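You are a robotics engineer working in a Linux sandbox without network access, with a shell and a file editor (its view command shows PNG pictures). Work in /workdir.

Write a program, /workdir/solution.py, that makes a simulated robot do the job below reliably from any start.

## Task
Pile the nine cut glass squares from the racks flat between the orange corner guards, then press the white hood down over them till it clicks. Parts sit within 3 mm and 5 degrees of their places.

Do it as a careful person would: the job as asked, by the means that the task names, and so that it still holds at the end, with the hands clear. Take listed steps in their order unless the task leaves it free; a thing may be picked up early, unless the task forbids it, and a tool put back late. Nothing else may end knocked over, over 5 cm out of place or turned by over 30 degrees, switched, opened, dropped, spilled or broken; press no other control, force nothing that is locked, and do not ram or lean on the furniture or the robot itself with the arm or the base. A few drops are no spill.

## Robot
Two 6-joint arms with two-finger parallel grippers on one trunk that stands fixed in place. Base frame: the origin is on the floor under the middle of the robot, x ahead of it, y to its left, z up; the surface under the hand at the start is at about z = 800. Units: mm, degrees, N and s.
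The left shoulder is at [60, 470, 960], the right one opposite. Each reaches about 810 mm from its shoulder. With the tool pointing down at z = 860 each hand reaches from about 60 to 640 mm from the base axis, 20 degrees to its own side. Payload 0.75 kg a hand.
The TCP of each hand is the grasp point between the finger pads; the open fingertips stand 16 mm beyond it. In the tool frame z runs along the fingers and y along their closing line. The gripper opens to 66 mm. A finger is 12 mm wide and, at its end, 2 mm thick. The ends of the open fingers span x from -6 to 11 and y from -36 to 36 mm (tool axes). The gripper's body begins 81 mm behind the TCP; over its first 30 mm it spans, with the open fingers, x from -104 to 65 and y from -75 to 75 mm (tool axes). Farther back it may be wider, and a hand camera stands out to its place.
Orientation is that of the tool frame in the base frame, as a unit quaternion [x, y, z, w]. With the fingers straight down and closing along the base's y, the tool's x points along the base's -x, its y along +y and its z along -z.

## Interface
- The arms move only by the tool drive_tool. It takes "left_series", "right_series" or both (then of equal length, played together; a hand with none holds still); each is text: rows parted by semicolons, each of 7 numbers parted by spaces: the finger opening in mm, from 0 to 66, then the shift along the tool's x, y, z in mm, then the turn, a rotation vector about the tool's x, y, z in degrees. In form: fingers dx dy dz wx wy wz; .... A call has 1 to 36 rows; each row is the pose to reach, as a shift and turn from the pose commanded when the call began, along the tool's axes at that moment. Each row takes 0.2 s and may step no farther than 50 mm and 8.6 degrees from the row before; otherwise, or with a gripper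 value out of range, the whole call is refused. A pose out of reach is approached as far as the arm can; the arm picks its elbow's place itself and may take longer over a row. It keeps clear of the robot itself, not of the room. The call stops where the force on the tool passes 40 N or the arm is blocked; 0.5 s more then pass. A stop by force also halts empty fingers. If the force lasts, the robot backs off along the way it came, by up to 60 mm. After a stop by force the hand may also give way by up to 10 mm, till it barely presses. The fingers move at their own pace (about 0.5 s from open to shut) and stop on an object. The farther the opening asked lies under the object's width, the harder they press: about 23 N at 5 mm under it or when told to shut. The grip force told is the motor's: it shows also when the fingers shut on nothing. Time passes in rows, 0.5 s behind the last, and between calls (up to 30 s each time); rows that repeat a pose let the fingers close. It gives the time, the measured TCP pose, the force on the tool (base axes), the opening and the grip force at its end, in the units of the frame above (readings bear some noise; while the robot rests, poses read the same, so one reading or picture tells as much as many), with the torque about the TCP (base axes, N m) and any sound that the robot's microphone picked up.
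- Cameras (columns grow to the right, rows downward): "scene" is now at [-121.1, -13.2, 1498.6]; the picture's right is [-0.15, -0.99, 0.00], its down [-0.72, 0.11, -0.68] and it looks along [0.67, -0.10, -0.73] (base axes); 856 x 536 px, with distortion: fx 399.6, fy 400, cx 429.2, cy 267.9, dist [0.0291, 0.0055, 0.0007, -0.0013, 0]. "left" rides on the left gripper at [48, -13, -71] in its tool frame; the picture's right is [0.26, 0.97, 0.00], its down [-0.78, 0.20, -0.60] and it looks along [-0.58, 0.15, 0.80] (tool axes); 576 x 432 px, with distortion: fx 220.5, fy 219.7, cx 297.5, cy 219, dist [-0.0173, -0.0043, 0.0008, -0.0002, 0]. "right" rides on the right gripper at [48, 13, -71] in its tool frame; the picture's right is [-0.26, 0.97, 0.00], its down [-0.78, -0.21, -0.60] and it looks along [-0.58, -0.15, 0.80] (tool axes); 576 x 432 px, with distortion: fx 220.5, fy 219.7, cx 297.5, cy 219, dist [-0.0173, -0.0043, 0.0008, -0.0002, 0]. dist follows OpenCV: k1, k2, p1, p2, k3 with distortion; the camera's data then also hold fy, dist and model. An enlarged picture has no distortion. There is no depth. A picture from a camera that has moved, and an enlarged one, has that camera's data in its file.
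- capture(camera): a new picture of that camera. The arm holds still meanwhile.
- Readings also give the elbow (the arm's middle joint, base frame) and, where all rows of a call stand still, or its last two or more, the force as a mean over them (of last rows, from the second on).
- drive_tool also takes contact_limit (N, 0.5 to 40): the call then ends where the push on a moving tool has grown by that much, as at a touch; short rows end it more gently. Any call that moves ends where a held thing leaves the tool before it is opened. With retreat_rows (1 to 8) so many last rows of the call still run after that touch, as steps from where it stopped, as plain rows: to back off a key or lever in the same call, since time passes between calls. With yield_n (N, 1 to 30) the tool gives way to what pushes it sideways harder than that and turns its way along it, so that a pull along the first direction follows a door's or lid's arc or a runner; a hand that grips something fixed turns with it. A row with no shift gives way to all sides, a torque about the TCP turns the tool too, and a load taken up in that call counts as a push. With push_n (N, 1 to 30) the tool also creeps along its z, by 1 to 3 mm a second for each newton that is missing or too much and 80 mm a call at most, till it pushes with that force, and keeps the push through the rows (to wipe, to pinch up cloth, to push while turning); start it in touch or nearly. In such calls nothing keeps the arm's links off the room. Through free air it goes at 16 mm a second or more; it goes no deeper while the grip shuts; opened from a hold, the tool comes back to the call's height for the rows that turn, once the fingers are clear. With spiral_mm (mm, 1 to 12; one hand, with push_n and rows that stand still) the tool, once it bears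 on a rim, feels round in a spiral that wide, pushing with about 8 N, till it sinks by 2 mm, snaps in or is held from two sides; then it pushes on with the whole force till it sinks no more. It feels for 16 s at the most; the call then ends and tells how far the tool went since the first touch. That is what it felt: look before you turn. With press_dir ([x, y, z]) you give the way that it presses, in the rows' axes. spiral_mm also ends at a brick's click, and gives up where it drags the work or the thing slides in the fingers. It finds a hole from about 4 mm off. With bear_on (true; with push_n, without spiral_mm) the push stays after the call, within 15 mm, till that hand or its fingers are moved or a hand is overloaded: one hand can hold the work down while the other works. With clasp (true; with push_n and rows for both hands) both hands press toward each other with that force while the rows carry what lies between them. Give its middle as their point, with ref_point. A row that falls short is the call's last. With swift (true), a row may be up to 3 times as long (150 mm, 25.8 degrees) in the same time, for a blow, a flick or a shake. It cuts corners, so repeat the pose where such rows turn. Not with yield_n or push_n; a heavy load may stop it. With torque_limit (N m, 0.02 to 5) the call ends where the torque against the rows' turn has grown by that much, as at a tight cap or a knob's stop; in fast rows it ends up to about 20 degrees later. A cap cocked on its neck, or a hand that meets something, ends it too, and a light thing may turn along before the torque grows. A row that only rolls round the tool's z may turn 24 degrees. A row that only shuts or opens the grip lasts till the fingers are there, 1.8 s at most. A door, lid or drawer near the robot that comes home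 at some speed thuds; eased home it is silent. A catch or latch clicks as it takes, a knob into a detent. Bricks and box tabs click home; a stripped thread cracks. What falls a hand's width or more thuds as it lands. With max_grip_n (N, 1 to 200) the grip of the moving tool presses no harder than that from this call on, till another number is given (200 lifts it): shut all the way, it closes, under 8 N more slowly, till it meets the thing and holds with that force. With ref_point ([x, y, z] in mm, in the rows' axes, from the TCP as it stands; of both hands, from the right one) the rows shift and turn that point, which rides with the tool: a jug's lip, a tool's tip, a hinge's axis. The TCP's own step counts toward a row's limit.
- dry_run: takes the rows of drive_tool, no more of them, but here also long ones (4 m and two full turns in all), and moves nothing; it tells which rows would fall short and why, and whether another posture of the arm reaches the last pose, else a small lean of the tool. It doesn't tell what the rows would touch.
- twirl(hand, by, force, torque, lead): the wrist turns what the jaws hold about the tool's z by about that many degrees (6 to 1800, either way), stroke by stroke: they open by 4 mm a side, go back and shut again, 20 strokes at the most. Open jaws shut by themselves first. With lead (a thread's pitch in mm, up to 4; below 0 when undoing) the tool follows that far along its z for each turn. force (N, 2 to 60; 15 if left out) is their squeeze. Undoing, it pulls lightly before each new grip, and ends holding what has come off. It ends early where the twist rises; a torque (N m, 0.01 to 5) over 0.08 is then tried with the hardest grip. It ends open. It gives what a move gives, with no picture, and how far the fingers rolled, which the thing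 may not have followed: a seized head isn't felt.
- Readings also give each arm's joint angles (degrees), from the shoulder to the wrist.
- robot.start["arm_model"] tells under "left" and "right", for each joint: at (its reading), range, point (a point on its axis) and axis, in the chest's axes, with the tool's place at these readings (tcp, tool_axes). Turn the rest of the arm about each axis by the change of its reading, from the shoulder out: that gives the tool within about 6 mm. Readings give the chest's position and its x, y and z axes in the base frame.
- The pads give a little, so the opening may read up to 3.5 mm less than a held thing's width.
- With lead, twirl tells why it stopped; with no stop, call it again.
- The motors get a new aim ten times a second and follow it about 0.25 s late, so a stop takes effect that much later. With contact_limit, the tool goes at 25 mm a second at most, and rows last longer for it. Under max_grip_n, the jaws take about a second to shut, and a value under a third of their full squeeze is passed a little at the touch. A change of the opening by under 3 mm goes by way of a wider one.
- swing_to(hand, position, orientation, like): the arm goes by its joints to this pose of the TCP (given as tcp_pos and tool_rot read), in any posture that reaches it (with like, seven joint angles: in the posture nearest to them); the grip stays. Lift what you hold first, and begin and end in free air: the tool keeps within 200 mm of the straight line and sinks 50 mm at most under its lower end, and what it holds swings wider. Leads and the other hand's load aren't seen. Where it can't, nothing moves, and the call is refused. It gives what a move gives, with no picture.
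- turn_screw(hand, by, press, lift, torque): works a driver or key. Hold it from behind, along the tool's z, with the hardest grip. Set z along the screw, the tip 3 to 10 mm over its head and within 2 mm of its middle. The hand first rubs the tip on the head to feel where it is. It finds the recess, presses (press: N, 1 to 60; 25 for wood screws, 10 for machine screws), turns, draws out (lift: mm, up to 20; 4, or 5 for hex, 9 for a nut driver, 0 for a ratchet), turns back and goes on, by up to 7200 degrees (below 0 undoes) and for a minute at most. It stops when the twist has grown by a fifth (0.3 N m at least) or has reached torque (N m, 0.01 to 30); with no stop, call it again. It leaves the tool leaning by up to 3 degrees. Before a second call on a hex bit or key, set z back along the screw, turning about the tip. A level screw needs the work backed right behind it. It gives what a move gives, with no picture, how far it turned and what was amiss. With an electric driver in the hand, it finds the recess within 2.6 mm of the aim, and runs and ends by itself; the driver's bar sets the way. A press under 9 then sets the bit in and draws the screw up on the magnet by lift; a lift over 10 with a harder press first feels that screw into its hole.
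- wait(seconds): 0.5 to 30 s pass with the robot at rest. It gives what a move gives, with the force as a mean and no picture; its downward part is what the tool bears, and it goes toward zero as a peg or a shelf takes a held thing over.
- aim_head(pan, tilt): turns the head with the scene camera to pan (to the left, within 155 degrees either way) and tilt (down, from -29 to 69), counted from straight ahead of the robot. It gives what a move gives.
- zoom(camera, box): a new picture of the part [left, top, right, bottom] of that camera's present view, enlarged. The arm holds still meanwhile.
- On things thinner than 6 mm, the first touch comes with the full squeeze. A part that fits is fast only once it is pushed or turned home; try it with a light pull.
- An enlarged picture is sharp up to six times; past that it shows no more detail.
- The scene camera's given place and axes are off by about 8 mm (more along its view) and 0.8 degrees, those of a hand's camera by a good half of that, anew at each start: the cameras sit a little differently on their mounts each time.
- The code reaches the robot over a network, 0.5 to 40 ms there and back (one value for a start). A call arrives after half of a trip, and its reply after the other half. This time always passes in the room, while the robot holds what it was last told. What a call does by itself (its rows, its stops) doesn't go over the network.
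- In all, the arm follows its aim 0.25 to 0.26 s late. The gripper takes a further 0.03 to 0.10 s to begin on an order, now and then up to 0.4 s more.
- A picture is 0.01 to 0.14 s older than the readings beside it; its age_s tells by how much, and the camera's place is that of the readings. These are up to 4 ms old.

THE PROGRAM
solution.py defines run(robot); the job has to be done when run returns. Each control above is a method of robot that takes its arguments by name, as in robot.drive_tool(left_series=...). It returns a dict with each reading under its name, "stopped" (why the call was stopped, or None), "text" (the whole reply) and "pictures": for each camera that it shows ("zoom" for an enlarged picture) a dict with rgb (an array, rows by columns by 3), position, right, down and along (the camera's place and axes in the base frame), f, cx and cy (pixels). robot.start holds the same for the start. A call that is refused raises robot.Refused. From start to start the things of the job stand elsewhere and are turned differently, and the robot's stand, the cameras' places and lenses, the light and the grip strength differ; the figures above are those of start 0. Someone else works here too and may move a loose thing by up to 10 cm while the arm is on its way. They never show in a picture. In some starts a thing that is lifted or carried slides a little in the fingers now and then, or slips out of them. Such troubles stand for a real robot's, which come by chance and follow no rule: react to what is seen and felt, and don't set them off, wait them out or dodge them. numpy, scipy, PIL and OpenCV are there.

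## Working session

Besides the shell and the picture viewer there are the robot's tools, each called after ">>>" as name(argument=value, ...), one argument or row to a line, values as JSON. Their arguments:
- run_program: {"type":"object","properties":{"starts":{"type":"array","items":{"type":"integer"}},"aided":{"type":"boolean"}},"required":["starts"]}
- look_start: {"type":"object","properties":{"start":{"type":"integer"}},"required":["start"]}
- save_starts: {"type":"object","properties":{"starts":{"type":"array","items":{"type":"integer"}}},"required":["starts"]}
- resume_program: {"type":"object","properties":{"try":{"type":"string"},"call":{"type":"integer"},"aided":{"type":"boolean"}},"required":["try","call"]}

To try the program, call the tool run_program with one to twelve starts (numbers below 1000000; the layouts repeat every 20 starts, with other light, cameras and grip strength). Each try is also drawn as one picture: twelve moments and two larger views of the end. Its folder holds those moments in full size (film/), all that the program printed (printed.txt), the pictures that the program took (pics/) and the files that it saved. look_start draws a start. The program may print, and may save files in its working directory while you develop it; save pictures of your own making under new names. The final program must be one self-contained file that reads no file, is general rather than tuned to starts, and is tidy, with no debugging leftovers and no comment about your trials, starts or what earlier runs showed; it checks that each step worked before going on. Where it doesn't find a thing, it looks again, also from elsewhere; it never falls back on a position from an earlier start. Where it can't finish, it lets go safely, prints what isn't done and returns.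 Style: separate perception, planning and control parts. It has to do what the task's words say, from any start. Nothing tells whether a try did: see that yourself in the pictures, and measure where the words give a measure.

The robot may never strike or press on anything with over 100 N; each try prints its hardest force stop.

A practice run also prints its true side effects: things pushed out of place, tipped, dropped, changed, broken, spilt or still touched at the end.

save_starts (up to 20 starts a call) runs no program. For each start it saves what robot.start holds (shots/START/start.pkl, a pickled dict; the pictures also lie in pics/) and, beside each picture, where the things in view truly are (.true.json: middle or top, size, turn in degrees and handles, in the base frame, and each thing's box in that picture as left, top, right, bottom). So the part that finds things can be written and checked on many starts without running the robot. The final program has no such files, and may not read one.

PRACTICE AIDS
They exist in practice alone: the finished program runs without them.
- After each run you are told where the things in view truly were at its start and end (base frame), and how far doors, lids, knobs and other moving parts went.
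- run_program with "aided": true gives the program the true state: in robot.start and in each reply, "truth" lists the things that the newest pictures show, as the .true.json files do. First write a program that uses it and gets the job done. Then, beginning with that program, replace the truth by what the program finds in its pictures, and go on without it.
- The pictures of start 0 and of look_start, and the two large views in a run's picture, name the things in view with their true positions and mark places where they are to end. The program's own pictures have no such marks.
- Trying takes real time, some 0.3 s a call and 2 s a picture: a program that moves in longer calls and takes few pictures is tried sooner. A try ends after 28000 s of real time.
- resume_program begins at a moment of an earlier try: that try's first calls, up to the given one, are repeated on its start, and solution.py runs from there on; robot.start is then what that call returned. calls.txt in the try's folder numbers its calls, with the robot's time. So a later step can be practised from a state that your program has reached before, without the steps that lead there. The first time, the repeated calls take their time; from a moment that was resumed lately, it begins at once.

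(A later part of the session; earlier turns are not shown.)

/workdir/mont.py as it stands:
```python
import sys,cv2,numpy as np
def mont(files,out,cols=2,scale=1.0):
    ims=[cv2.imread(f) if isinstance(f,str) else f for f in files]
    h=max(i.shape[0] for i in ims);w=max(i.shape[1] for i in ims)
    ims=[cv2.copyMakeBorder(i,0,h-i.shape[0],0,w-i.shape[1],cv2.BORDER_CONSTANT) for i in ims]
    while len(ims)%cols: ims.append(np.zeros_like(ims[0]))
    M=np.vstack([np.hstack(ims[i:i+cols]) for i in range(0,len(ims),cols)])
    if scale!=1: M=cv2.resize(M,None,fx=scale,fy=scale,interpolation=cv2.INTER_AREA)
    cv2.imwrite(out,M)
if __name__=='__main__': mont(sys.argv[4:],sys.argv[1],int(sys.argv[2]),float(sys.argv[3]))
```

```bash
cd /workdir && sed -n 300,554p src/b_perception.py; cat dev/plain.py dev/wrap.py dev/util.py dev/t42.py dev/ed.py
```

```text
    """One whole finger with its slide, as convex pieces in the tool's frame."""
    return [Solid([(x, side * (opening / 2 + y), z) for z, xs, ys in sections for x in xs for y in ys])
            for sections in (FINGER_WEDGE, FINGER_ROOT)]


def finger_model(opening):
    return Model([Part(finger_wedge(side, opening), ANY, True, lambda p: p[:, 2] > -24) for side in (-1, 1)])


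def pane_body():
    half = np.array([PANE_SIDE, PANE_THICK, PANE_SIDE]) / 2
    return Solid([sign * (half - ARRIS * (1 - face)) + (0, 0, PANE_SIDE / 2)
                  for sign in itertools.product((-1, 1), repeat=3) for face in np.eye(3)])


def pane_strip(placed):
    """A pane's green upper edge face."""
    return box(both(PANE_SIDE / 2 - ARRIS / 2), both(PANE_THICK / 2 - ARRIS), (-0.01, 0)).moved(placed)


def pane_in_slot(slot):
    return shift(*slot, PANE_TOP) @ turn("y", 90) @ FLAT


def pane_model(held, opening, showing=PANE_SIDE):
    """A pane that lies at about this pose between the fingers, and shows so far down from its upper edge."""
    fingers = [body.moved(inverse(held)) for side in (-1, 1) for body in finger_bodies(side, opening)]
    at_ends = lambda p: np.abs(p[:, 0]) > PANE_SIDE / 2 - ARRIS - 0.01
    in_view = lambda p: (at_ends(p) | (p[:, 2] > 1)) & (p[:, 2] < showing + 0.1)
    parts = [Part(pane_strip(np.eye(4)), GREEN, False, lambda p: ~at_ends(p)), Part(pane_body(), ANY, False, in_view)]
    return Model(parts, fingers, apply(inverse(held), (FINGER_MIDDLE, 0, FINGER_TIP / 2)))


def pane_rims(slots):
    """The upper edges and the ends of the panes in these slots, in the board's frame."""
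    half, thick = PANE_SIDE / 2, both(PANE_THICK / 2)
    rims = [box((x - 0.5, x + 0.5), thick, (0, PANE_TOP - RACK_TOP)) for x in both(half)]
    rims.append(box(both(half), thick, (0, 1)))
    return [rim.moved(pane_in_slot(slot)) for slot in slots for rim in rims]


def rack_model(slots):
    """The upper edges of the panes in these slots, in the board's frame."""
    return Model([Part(pane_strip(pane_in_slot(slot)), GREEN) for slot in slots])


def hood_body():
    return box(both(HOOD_HALF), both(HOOD_HALF), (0, HOOD_TOP))


def hood_model():
    body = hood_body()
    knob = Solid([(KNOB_RADIUS * np.cos(a), KNOB_RADIUS * np.sin(a), z)
                  for a in np.arange(8) * np.pi / 4 for z in (HOOD_TOP, KNOB_TOP)])
    face = [(HOOD_HALF + d, y, z) for d in (0.01, 0.02) for y in both(HOOD_HALF - 1) for z in STRIPE]
    along = lambda p: np.abs(p[:, 2] - np.mean(STRIPE)) > 0.49 * (STRIPE[1] - STRIPE[0])
    stripes = [Part(Solid(apply(turn("z", angle), face)), ORANGE, False, along) for angle in (0, 90, 180, 270)]
    return Model([Part(body, ANY, True, lambda p: p[:, 2] > 1), *stripes], [body, knob], may_lean=True)


# The doubts about a load's pose: in a firm grip, after a slide straight down, and after any slide.
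PANE_GRIP = spread(0.7, 0.2, 0.3, 1, 0.3, 0.4), spread(1.5, 0.2, 7, 1, 0.7, 0.4), spread(14, 0.2, 8, 1, 10, 0.4)
HOOD_GRIP = spread(2, 2, 2, 2, 2, 2), spread(4, 4, 7, 2, 2, 4), spread(9, 9, 6, 9, 9, 12)
KNOCK = spread(0, 0.5, 0.4, 4, 5, 0.5)      # what a knock on one corner adds to a pane's


# ---- Keeping track -----------------------------------------------------------

class Belief:
    """A Kalman filter over named groups of numbers: the robot's errors and the places of the things."""

    def __init__(self):
        self.values, self.doubt, self.groups = np.zeros(0), np.zeros((0, 0)), {}

    def __getitem__(self, name):
        return self.values[self.groups[name]]

    def put(self, name, values, doubt):
        """Begin a group, or begin it anew."""
        if name not in self.groups:
            self.groups[name] = slice(len(self.values), len(self.values) + len(values))
            self.values, self.doubt = np.pad(self.values, (0, len(values))), np.pad(self.doubt, (0, len(values)))
        group = self.groups[name]
        self.doubt[group, :] = self.doubt[:, group] = 0
        self.values[group], self.doubt[group, group] = values, doubt

    def loosen(self, name, doubt):
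        self.doubt[self.groups[name], self.groups[name]] += doubt

    def place(self, name):
        """The pose of a thing that stands on the board."""
        return shift(z=self["level"][0]) @ from_step(self[name])

    def observe(self, picture, model, expect, slop):
        """Fit a model where expect() puts it in the camera's frame, and learn from the fit if it is clear."""
        middle = middle_of(model)
        back, slopes = inverse(expect() @ middle), []
        for nudge in 0.01 * np.eye(len(self.values)):
            self.values += nudge
            slopes.append(to_step(back @ expect() @ middle) / 0.01)
            self.values -= nudge
        slopes = np.transpose(slopes)
        doubt = slopes @ self.doubt @ slopes.T + slop
        fit = Search(picture, model, expect(), doubt).best(tries_for(doubt))
        if fit.clear:
            gain = self.doubt @ slopes.T @ np.linalg.inv(doubt)
            self.values += gain @ fit.step
            self.doubt -= gain @ (doubt - fit.doubt) @ gain.T
        return fit


class Camera:
    """Takes pictures, and finds things in them."""

    SLOP = spread(0.5, 0.5, 0.7, 0.25, 0.25, 0.2)

    def __init__(self, robot, belief, name, mount_doubt):
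        self.robot, self.belief, self.name = robot, belief, name
        self.whole = Picture(robot.start["pictures"][name])
        belief.put((name, "mount"), np.zeros(6), mount_doubt)

    def pose(self, picture):
        """Where the camera truly was."""
        return picture.pose @ from_step(self.belief[self.name, "mount"])

    def capture(self):
        self.whole = Picture(self.robot.capture(camera=self.name)["pictures"][self.name])
        return self.whole

    def zoom(self, points, pad=0.08):
        """An enlarged picture of these points; the camera must stand as for the last capture."""
        size = self.whole.size
        pixels = np.clip(self.whole.project(apply(inverse(self.pose(self.whole)), points)), 0, size)
        low, high = pixels.min(axis=0), pixels.max(axis=0)
        part = size * np.clip(np.max((high - low) / size) * (1 + 2 * pad), 1 / 6, 1)
        corner = np.clip((low + high - part) / 2, 0, size - part)
        window = [int(round(value)) for value in (*corner, *(corner + part))]
        return Picture(self.robot.zoom(camera=self.name, box=window)["pictures"]["zoom"])

    def sight(self, picture, name, model):
        """Find a thing near its believed place, and update the belief."""
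        expect = lambda: inverse(self.pose(picture)) @ self.belief.place(name)
        return self.belief.observe(picture, model, expect, self.SLOP)

    def find(self, picture, model, expected, doubt, tries=3):
        """The fit of a model near a pose, with its pose in the robot's frame."""
        fit = Search(picture, model, inverse(self.pose(picture)) @ expected, doubt).best(tries)
        return fit._replace(pose=self.pose(picture) @ fit.pose)


class SceneCamera(Camera):
    def __init__(self, robot, belief):
        super().__init__(robot, belief, "scene", spread(7, 7, 12, 0.8, 0.8, 0.8))

    def aim(self, pan, tilt):
        self.robot.aim_head(pan=pan, tilt=tilt)
        self.capture()

    def hide(self, picture, *groups):
        """Mask bodies; each group is some bodies and their pose in the robot's frame."""
        for solids, placed in groups:
            picture.cover(solids, inverse(self.pose(picture)) @ placed, 6)
        return picture

    def scan(self, picture, name, model, centre, xs, ys, yaws):
        """Seek a thing at any of these offsets and turns from a pose; tell whether it was found."""
        steps = np.array([(x, y, 0) for x in xs for y in ys], float)
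        guesses = []
        for yaw in yaws:
            search = Search(picture, model, inverse(self.pose(picture)) @ centre @ turn("z", yaw), 1e12 * np.eye(6))
            rating = search.rate(np.pad(apply(turn("z", -yaw), steps), ((0, 0), (0, 3))), *search.sample(), 4.0)
            guesses += [(rating[k], *steps[k, :2], yaw) for k in np.argsort(-rating)[:20]]
        taken, fits, doubt = [], [], adrift(8, 3, model.may_lean) + spread(0, 0, 8, 1, 1, 0)
        for _, x, y, yaw in sorted(guesses, reverse=True):
            if len(taken) < 8 and all(np.hypot(x - a, y - b) > 20 or abs(yaw - c) > 3 for a, b, c in taken):
                taken.append((x, y, yaw))
                fits.append(self.find(picture, model, centre @ shift(x, y) @ turn("z", yaw), doubt, 1))
        best = max(fits, key=lambda fit: fit.found.sum() * fit.support)
        return best.clear and self.adopt(picture, name, model, best).clear

    def adopt(self, picture, name, model, fit):
        """Believe a thing on the board's level, in the line of sight of this fit."""
        middle = middle_of(model)[:3, 3]
        eye, seen = self.pose(picture)[:3, 3], apply(fit.pose, middle)
        seen = eye + (seen - eye) * (self.belief["level"][0] + middle[2] - eye[2]) / (seen[2] - eye[2])
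        spin = to_step(fit.pose)[3:] * (model.may_lean, model.may_lean, 1)
        x, y, _ = seen - apply(from_step((0, 0, 0, *spin)), middle)
        self.belief.put(name, (x, y, 0, *spin), adrift(20, 3, model.may_lean))
        return self.sight(picture, name, model)


class HandCamera(Camera):
    """A gripper's camera. Its true place on the gripper is found from how the fingers show in it."""

    def __init__(self, robot, belief, hand):
        super().__init__(robot, belief, hand, spread(4, 4, 5, 0.45, 0.45, 0.45))
        self.kinematics = Kinematics(robot.start, hand)
        self.given = inverse(tool_reading(robot.start, hand)) @ self.whole.pose
        belief.put((hand, "joints"), np.zeros(6), spread(1.5, 1.2, 1.2, 3.0, 2.5, 2.5))

    @property
    def mount(self):
        return self.given @ from_step(self.belief[self.name, "mount"])

    def tool(self, picture):
        joints = self.kinematics.solve(picture.pose @ inverse(self.given))
        return self.kinematics.tool(joints + self.belief[self.name, "joints"])

    def pose(self, picture):
        return self.tool(picture) @ self.mount

    def calibrate(self, shots):
        """Learn the camera's place from pictures of the fingers, each with the jaws' opening. Tell whether they showed.

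        One picture can be fitted in several ways; only the true place suits the others as well.
        """
        searches = [Search(picture, finger_model(opening), inverse(self.given), spread(5, 5, 5, 0.3, 0.3, 0.3))
                    for picture, opening in shots]
        grid = itertools.product(*(np.linspace(-12, 12, count) for count in (7, 7, 5)), [0], [0], [0])
        guesses = sorted((searches[0].refine(np.array(step)) for step in grid), key=lambda fit: -fit.support)
        best = max(guesses[:40], key=lambda fit: sum(search.refine(fit.step, (3, 3)).support for search in searches))
        self.belief.put((self.name, "mount"), np.r_[inverse(best.pose @ self.given)[:3, 3], 0, 0, 0],
                        spread(1.5, 1.5, 1.5, 0.45, 0.45, 0.45))
        fits = [self.belief.observe(picture, finger_model(opening), lambda: inverse(self.mount),
                                    spread(0.3, 0.3, 0.4, 0.2, 0.2, 0.2)) for picture, opening in shots]
        return all(fit.clear for fit in fits)

    def hide(self, picture, opening, solids=()):
        """Mask the fingers, and these bodies in the tool's frame."""
        fingers = [body for side in (-1, 1) for body in finger_bodies(side, opening)]
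        picture.cover(fingers + list(solids), inverse(self.mount))
        return picture

    def sight(self, picture, name, model):
        self.belief.loosen((self.name, "joints"), spread([0.04] * 6))
        return super().sight(picture, name, model)

    def find_held(self, picture, model, expected, doubt):
        """The fit of something between the fingers, with its pose in the tool's frame."""
        fit = Search(picture, model, inverse(self.mount) @ expected, doubt).best(tries_for(doubt))
        return fit._replace(pose=self.mount @ fit.pose)

    def follow_load(self, picture, model, gripped, doubts):
        """The fit of a load near the pose it was gripped in, and whether it has slid."""
        firm, *slid = (self.find_held(picture, model, gripped, doubt) for doubt in doubts)
        fit = firm
        for other, margin in zip(slid, (0.0, 0.1)):
            if other.support >= fit.support + margin and np.greater(gap(other.pose, fit.pose), (3.5, 2.5)).any():
                fit = other
        return fit, fit is not firm


def outline(placed, half, top):
    """The corners of an upright square thing."""
    return apply(placed, box(both(half), both(half), (0, top)).corners)
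import sys; sys.path.insert(0,'/workdir/dev')
from wrap import *
def run(robot): go(robot)
import sys,time,pickle,traceback,functools,io; sys.path.insert(0,'/workdir'); sys.path.insert(0,'/workdir/dev')
import sol
from sol import *
from util import over,heading
LOG=open('log.txt','w'); N=[0]; FITS=[]
def log(*a): print(*a,file=LOG,flush=True)
def v(x,d=1): return '['+' '.join('%.*f'%(d,a) for a in x)+']'
def wrapped(owner,name,after,before=None):
    f=getattr(owner,name)
    @functools.wraps(f)
    def g(*a,**k):
        c=before(*a,**k) if before else None
        r=f(*a,**k); after(r,c,*a,**k); return r
    setattr(owner,name,g)
class Spy:
    def __init__(s,r): s._r=r; s.start=r.start; s.Refused=r.Refused; s.n=0; s.truth=r.start.get('truth'); s.time=0
    def __getattr__(s,name):
        f=getattr(s._r,name)
        def g(**k):
            s.n+=1; N[0]=s.n; r=f(**k); s.time=r.get('time',s.time)
            if r.get('truth') and r.get('pictures'): s.truth=r['truth']
            if r.get('stopped'): log(s.n,name,'STOP',r['stopped'])
            for key in r:
                if 'hear' in key: log(s.n,name,key,r[key])
            return r
        return g
def kind(m): return {'finger':m.parts[0].cue==ANY and len(m.parts)==2,'hood':m.parts[0].cue!=GREEN and m.parts[0].solid.corners[:,0].max()>62,'base':m.parts[0].cue==ORANGE,'pane':m.parts[-1].cue==ANY,'pile':len(m.opaque)==8,'rack':True}
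def after_best(fit,t,S,*a):
    if sys._getframe(3).f_code.co_name=='scan': return
    name=[k for k,x in kind(S.model).items() if x][0]
    log(N[0],name,v(fit.step),'sup %.2f/%d'%(fit.support,fit.sought.sum()),'z2 %.0f'%S.surprise(fit.step),'prior',v(np.sqrt(np.diag(S.doubt))),'%.1fs'%(time.time()-t))
    cv2.imwrite('o%03d_%s.jpg'%(N[0],name),over(S.picture,S.model,fit.pose))
    FITS.append(dict(n=N[0],name=name,given=S.picture.pose,f=S.picture.focal[0],pose=fit.pose,expected=S.placed(np.zeros(6)),doubt=S.doubt,clear=np.packbits(S.picture.clear),piled=JOB[0].room.piled,support=fit.support))
wrapped(Search,'best',after_best,lambda *a,**k:time.time())
wrapped(Job,'choose_pane',lambda r,t,*a,**k:log(N[0],'PICK',JOB[0].room.piled,r[0],tuple(r[1]),'%.1fs'%(time.time()-t)),lambda *a,**k:time.time())
wrapped(sol,'plan_lay',lambda r,t,*a,**k:log(N[0],'LAY',r))
wrapped(sol,'plan_hood',lambda r,t,*a,**k:log(N[0],'COVER',r))
def said(*a): log(N[0],'SAID',*a); print(N[0],*a)
sol.print=said
def after_load(r,old,job,*a,**k):
    arm=job.arm; log(N[0],'held change',v(to_step(inverse(old)@arm.load.held)),'in base',v(apply(inverse(job.room.base@turn('z',getattr(job.cover or job.lay,'side',0)))@arm.pose@arm.load.held,[(-54.5,0,109),(54.5,0,109)] if not job.cover else [(0,0,0)]).ravel()))
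def true_error(r,old,job,*a,**k):
    arm=job.arm; T=job.robot.truth or []; hood=job.room.hood_is=='carried'
    mid=apply(arm.pose@arm.load.held,(0,0,46) if hood else (0,0,54.5))
    b=[t for t in T if 'base' in t['name']]; c=[t for t in T if ('hood' if hood else 'cut glass') in t['name']]
    if b and c:
        c=min(c,key=lambda t:np.linalg.norm(t['centre']-mid)); side=turn('z',getattr(job.cover or job.lay,'side',0))
        yaw=b[0]['yaw']+90*round((heading(job.room.base)-b[0]['yaw'])/90)
        B=shift(*b[0]['centre'][:2],809)@turn('z',yaw)@side
        log(N[0],'TRUE-believed',v(apply(inverse(B),c['centre'])-apply(inverse(job.room.base@side),mid)),'base at',b[0]['centre'],b[0]['yaw'],'depth %.0f'%(0 if hood else grip_depth(arm.load.held)))
wrapped(Job,'check_load',true_error)
wrapped(Job,'reseat_pane',lambda *a:0,lambda *a:said('reseating'))
wrapped(Job,'take_stock',lambda r,c,job:log(N[0],'stock',job.room.piled,job.room.slots))
wrapped(Job,'check_load',after_load,lambda job,*a,**k:job.arm.load.held)
wrapped(Arm,'settle',lambda r,n,arm,goal,points,tol,*a,**k:log(N[0],'settle',N[0]-n,'moves, miss %.1f'%r),lambda *a,**k:N[0])
wrapped(Arm,'through',lambda r,n,arm,tools,speed,free=True:free or log(N[0],'contact move, off',v(arm.pose[:3,3]-tools[-1][:3,3]),'%.1f deg'%gap(arm.pose,tools[-1])[1],'op',arm.opening,arm.reply[arm.hand+'_finger_force']))
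wrapped(Arm,'grip',lambda r,n,arm,o:log(N[0],'grip',o,arm.opening))
MOVES=[]
def after_push(r,c,arm,rows,free):
    MOVES.append(dict(n=N[0],hand=arm.hand,start=c[0],lags=c[1],goal=rows[-1],end=arm.joints,offsets=arm.offsets.copy(),free=free,load=JOB[0].room.hood_is if arm.load else None,rows=rows,force=arm.reply[arm.hand+'_contact_force']))
wrapped(Arm,'push_through',after_push,lambda arm,*a:(arm.joints,arm.lags.copy()))
JOB=[None]; _init=Job.__init__
def init(s,robot): JOB[0]=s; s.robot=robot; _init(s,robot)
Job.__init__=init
class Saver(pickle.Pickler):
    def persistent_id(s,o):
        if isinstance(o,Spy): return 'robot'
        if isinstance(o,type) and o.__name__=='Refused': return 'refused'
        if isinstance(o,np.ndarray) and o.size>1e5: return 'big'
def snapshot(job,*a):
    with open('state_%03d_%s.pkl'%(N[0],job.step.__name__),'wb') as f: Saver(f).dump(job)
for name in ('take_pane','lay_pane','check_pile','take_hood','set_hood','press_hood','check_hood'): wrapped(Job,name,lambda *a,**k:None,snapshot)
def restore(robot,run,n):
    import glob
    u=pickle.Unpickler(open(glob.glob('/workdir/runs/%s/state_%03d_*'%(run,n))[0],'rb')); u.persistent_load=lambda k:robot if k=='robot' else getattr(robot,'Refused',None) if k=='refused' else None
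    JOB[0]=u.load(); robot.n=N[0]=n; return JOB[0]
def go(robot,fn=None):
    try: (fn or sol.run)(Spy(robot))
    except Exception as e: log(traceback.format_exc()[-900:]); print('crashed',repr(e))
    for k in JOB[0].belief.groups: log(k,v(JOB[0].belief[k]))
    pickle.dump(FITS,open('fits.pkl','wb')); pickle.dump(MOVES,open('moves.pkl','wb'))
import sys,json,pickle,glob,time,os
sys.path.insert(0,'/workdir')
import sol
from sol import *
def heading(m): return np.degrees(np.arctan2(m[1,0],m[0,0]))
from mont import mont
np.set_printoptions(precision=2,suppress=True,linewidth=170)
def load(f):
    d=json.load(open(f.replace('.png','.json'))); d['rgb']=cv2.imread(f)[:,:,::-1].copy(); return Picture(d)
def start(s): return pickle.load(open(f'/workdir/shots/{s}/start.pkl','rb'))
def layout(s):
    T={}
    for c in ['scene','left','right']:
        for t in json.load(open(f'/workdir/shots/{s%20}/pics/000_{c}.true.json'))['things']: T[(t['name'],tuple(t['centre']))]=t
    return list(T.values())
def tpose(s,name):
    t=[t for t in layout(s) if name in t['name']][0]
    return shift(*t['centre'][:2],809)@turn('z',t['yaw'])
def draw(S,fit,scale=1,im=None):
    e=model_edges(S.model,S.picture,S.placed(fit.step),4); at,n=edge_pixels(e,S.picture,S.placed(fit.step)); k=S.picture.lookup(S.picture.clear,at)>0; S.last=None
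    if k.sum():
        off,st=measure_edges(S.picture,at[k],n[k],e.cue[k],2.5); S.last=e,at[k],n[k],off,(st>S.FAINT)&(abs(off)<1.8),None
    if im is None:
        im=S.picture.rgb[:,:,::-1].astype(np.uint8).copy(); im[S.picture.clear==0]=(im[S.picture.clear==0]*.6+np.array([60,0,0])).astype(np.uint8)
        im=cv2.resize(im,None,fx=scale,fy=scale,interpolation=cv2.INTER_CUBIC)
    if S.last:
        e,at,n,off,ag,w=S.last
        for p,a in zip(at,ag): cv2.circle(im,tuple(np.rint(((p+.5)*scale-.5)*8).astype(int)),8,(0,255,0) if a else (255,0,255),-1,cv2.LINE_AA,3)
    return im
MOUNT={h:pose(Rotation.from_matrix(np.array([[g*.2588,.9659,0],[-.78,g*.205,-.6],[-.58,g*.15,.8]]).T).as_matrix(),[48,-g*13,-71]) for h,g in(('left',1),('right',-1))}
MOUNT={'left':from_step([48.1,-12.8,-71,-31.2,-23.97,72.42]),'right':from_step([48.1,12.8,-71,-25.7,-33.36,100.79])}
_m={}
def mount(s,h):
    if (s,h) not in _m:
        f=Search(Picture(start(s)['pictures'][h]),finger_model(66),inverse(MOUNT[h]),spread(4,3,5,.4,.4,.4)).best(4); _m[s,h]=inverse(f.pose)
    return _m[s,h]
def tune(items,names,steps,rounds=3):
    # items: list of (Search, fit, model factory)
    def cost():
        c=0
        for it in items:
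            S,f,mk=it; S.model=mk(); g=S.refine(f.step,(3,2.5)); e,at,n,off,ag,w=S.last
            c+=np.mean(np.minimum(off**2,1.5**2))
        return c/len(items)
    def get(n): return eval('sol.'+n)
    def put(n,v):
        if '[' in n:
            b=n.split('[')[0]; L=list(getattr(sol,b)); L[int(n[-2])]=v; setattr(sol,b,tuple(L))
        else: setattr(sol,n,v)
    for r in range(rounds):
        for n,st in zip(names,steps):
            v=get(n); xs=np.array([-2,-1,0,1,2])*st; cs=[]
            for x in xs: put(n,v+x); cs.append(cost())
            a,b,c=np.polyfit(xs,cs,2); put(n,v+(np.clip(-b/2/a,xs[0],xs[-1]) if a>0 else xs[np.argmin(cs)]))
        for it in items: it[0].model=it[2](); it[1]=it[0].refine(it[1].step)
        print({n:round(float(get(n)),2) for n in names},round(cost(),3),np.array([it[1].support for it in items]))
def troom(s):
    b=tpose(s,'board')@turn('z',90); P=np.array([t['centre'][:2] for t in layout(s) if t['name']=='cut glass square'])
    L=apply(inverse(b),np.c_[P,np.zeros(len(P))])[:,:2]; S=np.array(RACKS['left']+RACKS['right'])
    d=np.mean([l-S[np.argmin(np.linalg.norm(S-l,axis=1))] for l in L],axis=0)
    B=Belief(); B.put('level',[809],spread(1))
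    for n,p in(('board',b@shift(*d)),('base',tpose(s,'base')),('hood',tpose(s,'hood'))): B.put(n,(p[0,3],p[1,3],0,0,0,heading(p)),adrift(1,1))
    return Room(B)
def over(p,model,placed,scale=1,im=None):
    S=Search(p,model,placed,spread([1e-3]*6)); return draw(S,Fit(0,np.zeros(6),0,0,0),scale,im)
def hand(f,s,h,op,cover=True):
    p=load(f); M=mount(s,h); tool=p.pose@inverse(MOUNT[h]); p.pose=tool@M
    if cover:
        for side in(-1,1): p.cover(finger_bodies(side,op),inverse(M))
    return p,tool
from t36 import *
def pic(run,n):
    R='/workdir/runs/%s/'%run; shots,files=picmap(R); return dict(zip([s[0] for s in shots],files))[n]
if __name__=='__main__':
  ims=[]
  for run,n,(x,y) in(('039_start335',249,(210,50)),('039_start335',234,(180,50)),('039_start411',253,(210,50)),('039_start404',110,(20,50))):
    p=load(pic(run,n)); im=p.rgb[y:y+200,x:x+150,::-1].astype(np.uint8); t=np.clip(128+600*p.tone[y:y+200,x:x+150,0],0,255).astype(np.uint8)
    ims.append(np.vstack([cv2.resize(a,None,fx=2.5,fy=2.5,interpolation=cv2.INTER_CUBIC) for a in(im,np.dstack([t]*3))]))
  cv2.imwrite('/workdir/pics/m.png',np.hstack(ims))
def edit(p,*pairs):
    s=open(p).read()
    for a,b in pairs:
        assert s.count(a)==1,(p,a,s.count(a)); s=s.replace(a,b)
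    open(p,'w').write(s)
def between(p,a,b,new):
    s=open(p).read(); i=s.index(a); j=s.index(b,i); open(p,'w').write(s[:i]+new+s[j:])
A,B,C,D=('/workdir/src/'+n for n in('a_geometry.py','b_perception.py','c_planning.py','d_control.py'))
```

```bash
cd /workdir && ls runs/042_start512 | head -20; awk '$1>=300' runs/042_start512/log.txt | cut -c1-190 | head -90
```

```text
calls.txt
film
film.png
fits.pkl
log.txt
moves.pkl
o005_finger.jpg
o010_finger.jpg
o013_rack.jpg
o014_base.jpg
o015_hood.jpg
o017_rack.jpg
o019_rack.jpg
o023_pane.jpg
o025_pane.jpg
o028_pane.jpg
o029_base.jpg
o032_base.jpg
o032_pane.jpg
o038_pane.jpg
300 contact move, off [-0.4 -3.0 2.8] 0.7 deg op 65.9 0.1
301 contact move, off [-0.5 -0.4 -0.9] 0.7 deg op 65.8 0.1
304 base [-0.4 -0.0 0.0 -0.1 0.1 0.0] sup 0.95/192 z2 0 prior [1.7 1.7 0.8 0.3 0.3 0.8] 0.5s
304 pile [-0.3 0.3 0.9 0.3 -0.2 0.1] sup 0.98/161 z2 1 prior [0.8 0.8 3.0 0.4 0.4 0.7] 0.3s
304 pile [-0.2 0.4 0.8 0.4 -0.3 0.1] sup 0.97/161 z2 0 prior [0.8 0.8 3.0 2.5 2.5 0.7] 0.2s
305 hood [0.4 -0.1 0.3 0.0 -0.4 0.1] sup 0.89/379 z2 3 prior [0.7 0.5 0.8 0.3 0.3 0.2] 0.5s
305 COVER (np.float64(58.05281526936165), Cover(yaw=150, tilt=60, side=90))
305 COVER (np.float64(56.19241873130347), Cover(yaw=270, tilt=60, side=0))
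310 base [-15.6 6.0 -20.7 -2.8 -3.9 4.1] sup 0.90/157 z2 7 prior [22.8 10.2 19.8 2.2 3.7 2.9] 0.9s
312 hood [0.2 -1.5 -0.3 -0.3 0.2 0.0] sup 0.99/199 z2 1 prior [2.3 3.5 4.1 1.3 0.8 0.4] 0.2s
313 settle 1 moves, miss 1.6
314 hood [0.9 -0.3 0.5 0.1 0.2 0.0] sup 1.00/123 z2 1 prior [0.9 0.8 1.1 0.4 0.5 0.3] 0.2s
315 settle 1 moves, miss 1.2
316 grip 0 28.9
318 hood [-0.5 1.5 -1.2 -0.5 0.2 0.6] sup 0.93/129 z2 1 prior [2.0 2.0 2.0 2.0 2.0 2.0] 0.2s
318 hood [-0.5 1.7 -1.5 -0.1 0.4 0.7] sup 0.95/129 z2 0 prior [4.0 4.0 7.0 2.0 2.0 4.0] 0.3s
318 hood [-0.4 1.7 -1.6 -0.1 0.4 0.7] sup 0.95/129 z2 0 prior [9.0 9.0 6.0 9.0 9.0 12.0] 0.4s
318 held change [-0.6 1.3 -1.2 -0.5 0.2 0.6] in base [99.8 -165.9 130.1]
320 base [0.2 -0.0 0.0 -0.1 0.1 -0.0] sup 0.95/197 z2 0 prior [0.8 0.7 0.8 0.3 0.3 0.3] 0.3s
325 settle 5 moves, miss 1.2
326 hood [-0.7 0.9 -0.9 -0.6 -0.2 0.3] sup 0.95/128 z2 1 prior [2.0 2.0 2.0 2.0 2.0 2.0] 0.2s
326 hood [-0.7 1.0 -1.2 -0.4 -0.2 0.3] sup 0.95/128 z2 0 prior [4.0 4.0 7.0 2.0 2.0 4.0] 0.3s
326 hood [-0.7 0.9 -1.0 -0.6 -0.2 0.3] sup 0.95/128 z2 0 prior [9.0 9.0 6.0 9.0 9.0 12.0] 0.4s
326 held change [0.0 -0.7 0.3 -0.1 -0.4 -0.2] in base [-0.2 -1.2 106.5]
326 base [0.0 0.0 0.0 0.0 0.0 0.0] sup 0.00/0 z2 0 prior [1.4 1.1 1.6 0.4 0.4 0.3] 0.1s
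327 contact move, off [0.1 -1.1 9.2] 0.6 deg op 28.7 27.4
328 contact move, off [-1.0 0.3 1.1] 0.3 deg op 28.7 27.5
334 settle 6 moves, miss 1.9
335 hood [-0.4 0.5 -0.9 -0.7 -0.3 0.2] sup 0.98/129 z2 0 prior [2.0 2.0 2.0 2.0 2.0 2.0] 0.2s
335 hood [-0.3 0.6 -1.1 -0.5 -0.3 0.2] sup 0.98/129 z2 0 prior [4.0 4.0 7.0 2.0 2.0 4.0] 0.3s
335 hood [-0.4 0.6 -0.9 -0.7 -0.3 0.2] sup 0.98/129 z2 0 prior [9.0 9.0 6.0 9.0 9.0 12.0] 0.4s
335 held change [0.4 -0.4 0.0 -0.1 -0.1 -0.1] in base [-2.8 -3.8 103.5]
335 base [0.0 0.0 0.0 0.0 0.0 0.0] sup 0.00/0 z2 0 prior [1.4 1.1 1.7 0.4 0.4 0.3] 0.1s
336 contact move, off [-4.4 3.4 8.2] 1.3 deg op 27.9 27.4
337 contact move, off [0.7 -0.8 -2.1] 0.5 deg op 27.9 27.3
339 settle 2 moves, miss 0.7
340 hood [5.2 -0.1 0.8 -0.2 -5.3 -0.7] sup 0.98/132 z2 14 prior [2.0 2.0 2.0 2.0 2.0 2.0] 0.4s
340 hood [5.3 -0.1 0.7 -0.2 -5.2 -0.6] sup 0.97/131 z2 9 prior [4.0 4.0 7.0 2.0 2.0 4.0] 0.3s
340 hood [5.2 -0.1 0.9 -0.5 -5.5 -0.8] sup 0.96/132 z2 1 prior [9.0 9.0 6.0 9.0 9.0 12.0] 0.5s
340 held change [8.1 -0.5 1.8 0.4 -4.9 -0.9] in base [5.3 2.1 108.4]
340 base [0.0 0.0 0.0 0.0 0.0 0.0] sup 0.00/0 z2 0 prior [1.6 1.2 1.8 0.4 0.4 0.3] 0.1s
341 SAID Setback: SVD did not converge.
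341 SAID Setback: SVD did not converge.
341 SAID Setback: SVD did not converge.
341 SAID Setback: SVD did not converge.
341 SAID Setback: SVD did not converge.
341 SAID Setback: SVD did not converge.
341 SAID Setback: SVD did not converge.
341 SAID The right hand still holds its load, for want of a safe place: SVD did not converge.
341 SAID Not done: pressing the hood home.
level [809.9]
board [475.4 121.2 0.0 0.0 -0.0 1.1]
base [521.7 118.9 -0.0 -0.0 0.0 -22.1]
hood [552.1 -73.1 2.5 -0.1 -0.3 1.1]
```

```bash
cd /workdir && awk '$1>=280' runs/042_start518/log.txt | cut -c1-170 | head -110
```

```text
280 contact move, off [-0.8 -2.1 3.1] 0.3 deg op 65.7 0.0
281 contact move, off [0.6 0.7 0.9] 0.2 deg op 65.7 0.2
284 base [0.4 0.1 -0.1 -0.0 0.1 0.0] sup 0.91/260 z2 0 prior [1.7 1.6 0.8 0.3 0.3 0.7] 0.2s
284 pile [-0.0 0.0 0.6 0.0 -0.3 -0.0] sup 0.87/100 z2 1 prior [0.8 0.8 3.0 0.4 0.4 0.7] 0.2s
284 pile [0.0 -0.0 0.6 0.1 -0.4 0.0] sup 0.87/100 z2 0 prior [0.8 0.8 3.0 2.5 2.5 0.7] 0.2s
285 hood [0.0 -0.1 0.1 -0.0 -0.0 -0.0] sup 0.85/519 z2 0 prior [0.6 0.5 0.8 0.3 0.3 0.2] 1.7s
285 COVER None
285 COVER (np.float64(33.563834920041835), Cover(yaw=15, tilt=-60, side=0))
289 base [2.0 -0.8 2.3 -0.0 -0.3 -0.3] sup 0.90/192 z2 3 prior [1.6 1.3 1.5 0.3 0.5 0.4] 0.3s
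291 hood [-0.0 -0.2 -1.9 -0.1 0.1 0.0] sup 0.83/152 z2 2 prior [1.3 1.1 1.4 0.3 0.4 0.3] 0.2s
292 settle 1 moves, miss 0.9
293 hood [0.3 -0.0 -0.5 0.0 -0.1 -0.1] sup 0.55/220 z2 1 prior [0.9 0.8 1.0 0.3 0.3 0.3] 0.2s
295 hood [0.6 -0.1 -0.6 -0.1 -0.1 -0.0] sup 0.85/179 z2 1 prior [0.9 0.9 1.1 0.3 0.3 0.3] 0.4s
296 settle 1 moves, miss 0.6
297 grip 0 27.6
299 hood [-3.2 1.9 1.0 -0.3 -0.4 2.8] sup 0.72/282 z2 6 prior [2.0 2.0 2.0 2.0 2.0 2.0] 0.2s
299 hood [-3.8 3.4 1.1 -0.6 -0.3 2.3] sup 0.73/282 z2 2 prior [4.0 4.0 7.0 2.0 2.0 4.0] 0.4s
299 hood [-4.4 5.5 1.1 -0.9 -0.2 1.6] sup 0.74/280 z2 1 prior [9.0 9.0 6.0 9.0 9.0 12.0] 0.6s
299 held change [-3.0 1.7 1.0 -0.3 -0.4 2.8] in base [-17.9 -206.1 128.1]
301 base [-0.0 0.1 -0.2 -0.0 0.0 -0.0] sup 0.89/178 z2 0 prior [0.8 0.6 0.8 0.3 0.3 0.3] 0.3s
303 settle 2 moves, miss 0.6
304 hood [1.2 0.2 1.1 0.1 -0.2 0.7] sup 0.63/287 z2 1 prior [2.0 2.0 2.0 2.0 2.0 2.0] 0.2s
304 hood [0.1 -0.0 2.1 -0.7 5.1 -0.0] sup 0.58/278 z2 7 prior [4.0 4.0 7.0 2.0 2.0 4.0] 0.4s
304 hood [-1.5 2.9 1.1 -0.3 -0.3 1.2] sup 0.56/283 z2 0 prior [9.0 9.0 6.0 9.0 9.0 12.0] 0.5s
304 held change [4.2 -1.7 0.0 0.5 0.1 -2.1] in base [3.9 -1.3 106.4]
304 base [0.0 0.0 0.0 0.0 0.0 0.0] sup 0.00/0 z2 0 prior [1.0 1.0 1.3 0.3 0.3 0.3] 0.1s
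307 settle 3 moves, miss 0.6
308 hood [-1.2 0.1 1.1 0.2 -0.4 1.0] sup 0.61/284 z2 1 prior [2.0 2.0 2.0 2.0 2.0 2.0] 0.3s
308 hood [-1.2 1.1 1.1 0.0 -0.4 1.2] sup 0.61/284 z2 0 prior [4.0 4.0 7.0 2.0 2.0 4.0] 0.6s
308 hood [-1.2 1.7 1.1 -0.1 -0.4 1.2] sup 0.59/283 z2 0 prior [9.0 9.0 6.0 9.0 9.0 12.0] 0.5s
308 held change [-2.3 -0.1 0.0 0.0 -0.1 0.3] in base [-2.5 0.1 105.3]
308 base [0.0 0.0 0.0 0.0 0.0 0.0] sup 0.00/0 z2 0 prior [1.1 1.1 1.4 0.3 0.3 0.3] 0.1s
310 settle 2 moves, miss 0.4
311 hood [0.2 -0.0 2.6 0.4 5.0 0.0] sup 0.60/279 z2 8 prior [2.0 2.0 2.0 2.0 2.0 2.0] 0.2s
311 hood [0.1 -0.0 2.9 0.3 4.8 0.0] sup 0.59/277 z2 6 prior [4.0 4.0 7.0 2.0 2.0 4.0] 0.4s
311 hood [-3.8 7.4 1.3 -1.0 -0.4 1.7] sup 0.70/281 z2 1 prior [9.0 9.0 6.0 9.0 9.0 12.0] 0.5s
311 held change [-2.4 6.8 0.2 -1.2 -0.1 0.8] in base [-2.4 6.6 106.0]
311 base [0.0 0.0 0.0 0.0 0.0 0.0] sup 0.00/0 z2 0 prior [1.1 1.2 1.5 0.3 0.3 0.3] 0.1s
314 settle 3 moves, miss 0.8
315 hood [-1.3 -2.9 -0.1 0.4 0.1 -2.2] sup 0.96/282 z2 4 prior [2.0 2.0 2.0 2.0 2.0 2.0] 0.3s
315 hood [-1.2 -5.0 -0.2 0.8 0.1 -1.4] sup 0.97/287 z2 2 prior [4.0 4.0 7.0 2.0 2.0 4.0] 0.5s
315 hood [-1.1 -6.2 -0.3 1.0 0.1 -1.0] sup 0.97/286 z2 1 prior [9.0 9.0 6.0 9.0 9.0 12.0] 0.7s
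315 held change [-1.4 -2.7 -0.1 0.4 0.1 -2.2] in base [-0.9 -3.0 106.3]
315 base [0.0 0.0 0.0 0.0 0.0 0.0] sup 0.00/0 z2 0 prior [1.2 1.2 1.6 0.3 0.3 0.3] 0.1s
315 SAID Setback: the load cannot be brought in line with the guards.
316 contact move, off [-0.3 0.0 0.2] 0.1 deg op 27.6 32.8
318 hood [-1.3 -3.2 -0.1 0.3 0.0 -2.0] sup 0.93/283 z2 4 prior [2.0 2.0 2.0 2.0 2.0 2.0] 0.2s
318 hood [-0.9 -5.2 -0.1 0.7 -0.1 -1.8] sup 0.99/285 z2 2 prior [4.0 4.0 7.0 2.0 2.0 4.0] 0.4s
318 hood [-0.6 -7.0 -0.2 0.9 -0.1 -1.8] sup 0.98/286 z2 1 prior [9.0 9.0 6.0 9.0 9.0 12.0] 0.5s
318 held change [0.1 -0.4 0.0 -0.1 -0.1 0.1] in base [-337.8 -500.8 299.2]
321 base [-0.2 0.0 0.2 -0.0 0.0 0.0] sup 0.85/187 z2 0 prior [20.0 20.0 0.8 0.3 0.3 3.0] 0.7s
322 hood [0.3 -1.3 -0.1 0.2 -0.2 0.3] sup 0.99/286 z2 0 prior [2.0 2.0 2.0 2.0 2.0 2.0] 0.2s
322 hood [0.4 -2.0 -0.1 0.4 -0.2 0.6] sup 1.00/286 z2 0 prior [4.0 4.0 7.0 2.0 2.0 4.0] 0.4s
322 hood [0.5 -2.5 -0.1 0.5 -0.2 0.7] sup 1.00/287 z2 0 prior [9.0 9.0 6.0 9.0 9.0 12.0] 0.6s
322 held change [0.4 -1.2 -0.1 0.2 -0.2 0.3] in base [-337.9 -501.9 299.2]
324 base [0.2 -0.1 -0.1 0.0 0.0 -0.0] sup 0.90/178 z2 0 prior [1.1 0.7 0.8 0.3 0.3 0.3] 0.3s
325 settle 1 moves, miss 0.9
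326 hood [0.7 -1.3 -0.1 0.3 -0.3 -0.2] sup 0.92/287 z2 1 prior [2.0 2.0 2.0 2.0 2.0 2.0] 0.2s
326 hood [0.9 -2.4 -0.2 0.5 -0.4 0.1] sup 0.92/286 z2 1 prior [4.0 4.0 7.0 2.0 2.0 4.0] 0.4s
326 hood [0.9 -3.2 -0.2 0.7 -0.4 0.3] sup 0.92/287 z2 0 prior [9.0 9.0 6.0 9.0 9.0 12.0] 0.5s
326 held change [0.5 0.0 -0.1 0.1 -0.2 -0.5] in base [0.7 0.4 104.6]
326 base [0.0 0.0 0.0 0.0 0.0 0.0] sup 0.00/0 z2 0 prior [3.1 3.5 4.6 0.6 0.5 0.5] 0.1s
327 contact move, off [-0.7 1.3 3.5] 1.0 deg op 27.6 32.7
328 contact move, off [0.5 2.4 26.0] 2.6 deg op 27.5 33.0
329 contact move, off [1.5 2.8 37.2] 3.5 deg op 27.3 32.7
329 SAID Setback: the hood does not go over the guards.
330 contact move, off [-0.9 0.1 -0.9] 0.1 deg op 27.3 33.1
332 hood [-6.0 -0.3 0.8 -0.4 4.1 0.3] sup 0.84/290 z2 13 prior [2.0 2.0 2.0 2.0 2.0 2.0] 0.2s
332 hood [-13.6 -1.8 1.7 -0.9 4.8 -3.8] sup 0.97/268 z2 19 prior [4.0 4.0 7.0 2.0 2.0 4.0] 0.5s
332 hood [-15.4 -3.3 1.9 -0.7 4.9 -0.7] sup 0.98/270 z2 3 prior [9.0 9.0 6.0 9.0 9.0 12.0] 0.5s
332 held change [-17.0 -1.1 2.1 -1.3 5.2 -3.6] in base [-344.7 -498.9 314.5]
334 contact move, off [0.5 0.5 2.6] 0.3 deg op 27.2 33.2
335 grip 66.0 66.0
336 contact move, off [1.1 -0.1 1.5] 0.2 deg op 66.0 0.0
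337 contact move, off [-0.1 1.8 -0.4] 0.4 deg op 66.0 0.1
338 grip 66.0 66.0
342 hood [-2.7 3.7 -4.3 0.0 1.4 -0.1] sup 0.35/426 z2 9 prior [2.0 2.0 3.0 1.0 1.0 1.0] 0.7s
345 base [-0.3 -0.0 0.2 -0.0 0.0 0.0] sup 0.83/188 z2 0 prior [20.0 20.0 0.8 0.3 0.3 3.0] 0.8s
346 hood [-3.8 -0.2 1.7 0.1 1.7 0.1] sup 0.75/351 z2 1 prior [20.1 20.1 3.2 3.0 3.0 3.0] 0.8s
346 stock 9 []
347 base [-0.0 -0.0 -0.0 0.0 0.0 0.0] sup 0.90/260 z2 0 prior [1.9 1.7 0.8 0.3 0.3 0.8] 0.6s
347 pile [-0.0 0.0 0.6 0.0 -0.3 -0.1] sup 1.00/101 z2 0 prior [0.8 0.8 3.0 0.4 0.4 0.7] 0.2s
347 pile [0.0 -0.0 0.5 0.1 -0.3 0.0] sup 1.00/101 z2 0 prior [0.8 0.8 3.0 2.5 2.5 0.7] 0.2s
348 hood [-0.3 -0.1 0.2 -0.1 0.1 -0.0] sup 0.75/406 z2 0 prior [1.4 0.8 1.4 0.5 0.4 0.4] 0.3s
348 COVER None
348 COVER (np.float64(32.290734454062424), Cover(yaw=255, tilt=60, side=0))
351 base [2.3 -1.3 1.8 -0.1 -0.4 -0.4] sup 0.80/107 z2 1 prior [4.9 4.4 6.3 0.6 0.8 0.8] 0.4s
353 hood [2.6 -0.6 -1.4 0.1 -0.1 -0.2] sup 0.96/182 z2 3 prior [1.6 1.3 1.6 0.5 0.5 0.4] 0.2s
354 settle 1 moves, miss 1.3
355 hood [0.4 0.1 -0.3 0.1 0.0 -0.2] sup 0.95/127 z2 1 prior [0.9 0.8 1.1 0.4 0.4 0.3] 0.2s
356 settle 1 moves, miss 0.7
357 grip 0 28.0
359 hood [0.0 0.2 -0.5 -0.2 -0.2 -0.2] sup 0.92/136 z2 0 prior [2.0 2.0 2.0 2.0 2.0 2.0] 0.2s
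359 hood [0.0 0.2 -0.6 -0.1 -0.2 -0.2] sup 0.92/136 z2 0 prior [4.0 4.0 7.0 2.0 2.0 4.0] 0.3s
359 hood [0.0 0.2 -0.5 -0.1 -0.2 -0.2] sup 0.92/136 z2 0 prior [9.0 9.0 6.0 9.0 9.0 12.0] 0.5s
359 held change [0.1 0.1 -0.5 -0.2 -0.2 -0.2] in base [-1.9 -219.3 124.1]
361 base [0.5 -0.1 0.0 0.0 0.1 -0.0] sup 0.92/178 z2 0 prior [0.8 0.7 0.8 0.3 0.3 0.3] 0.5s
364 settle 3 moves, miss 0.8
365 hood [-0.1 0.2 -0.4 0.3 -0.7 -0.5] sup 1.00/136 z2 0 prior [2.0 2.0 2.0 2.0 2.0 2.0] 0.2s
365 hood [-0.1 0.2 -0.5 0.3 -0.7 -0.5] sup 1.00/136 z2 0 prior [4.0 4.0 7.0 2.0 2.0 4.0] 0.3s
365 hood [-0.1 0.2 -0.5 0.3 -0.7 -0.5] sup 1.00/136 z2 0 prior [9.0 9.0 6.0 9.0 9.0 12.0] 0.4s
365 held change [0.1 0.2 0.0 0.4 -0.4 -0.3] in base [0.8 -0.0 106.6]
365 base [0.0 0.0 0.0 0.0 0.0 0.0] sup 0.00/0 z2 0 prior [1.0 1.1 1.4 0.3 0.4 0.3] 0.1s
366 contact move, off [1.5 0.2 14.6] 2.1 deg op 28.0 32.7
367 contact move, off [-0.3 -1.5 -1.3] 0.6 deg op 27.9 32.3
368 settle 1 moves, miss 0.5
369 hood [-0.6 -0.2 -0.5 0.1 -0.1 -0.4] sup 1.00/135 z2 0 prior [2.0 2.0 2.0 2.0 2.0 2.0] 0.2s
369 hood [-0.6 -0.2 -0.5 0.1 -0.1 -0.4] sup 1.00/135 z2 0 prior [4.0 4.0 7.0 2.0 2.0 4.0] 0.3s
369 hood [-0.6 -0.2 -0.5 0.1 -0.1 -0.4] sup 1.00/135 z2 0 prior [9.0 9.0 6.0 9.0 9.0 12.0] 0.4s
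369 held change [-0.8 -0.5 -0.1 -0.2 0.6 0.1] in base [-2.9 -3.1 105.7]
```

```bash
cd /workdir && python3 mont.py pics/m.png 3 0.9 runs/042_start518/o293_hood.jpg runs/042_start518/o299_hood.jpg runs/042_start518/o304_hood.jpg runs/042_start518/o315_hood.jpg runs/042_start518/o365_hood.jpg runs/042_start512/o335_hood.jpg
```

```text
(no output)
```

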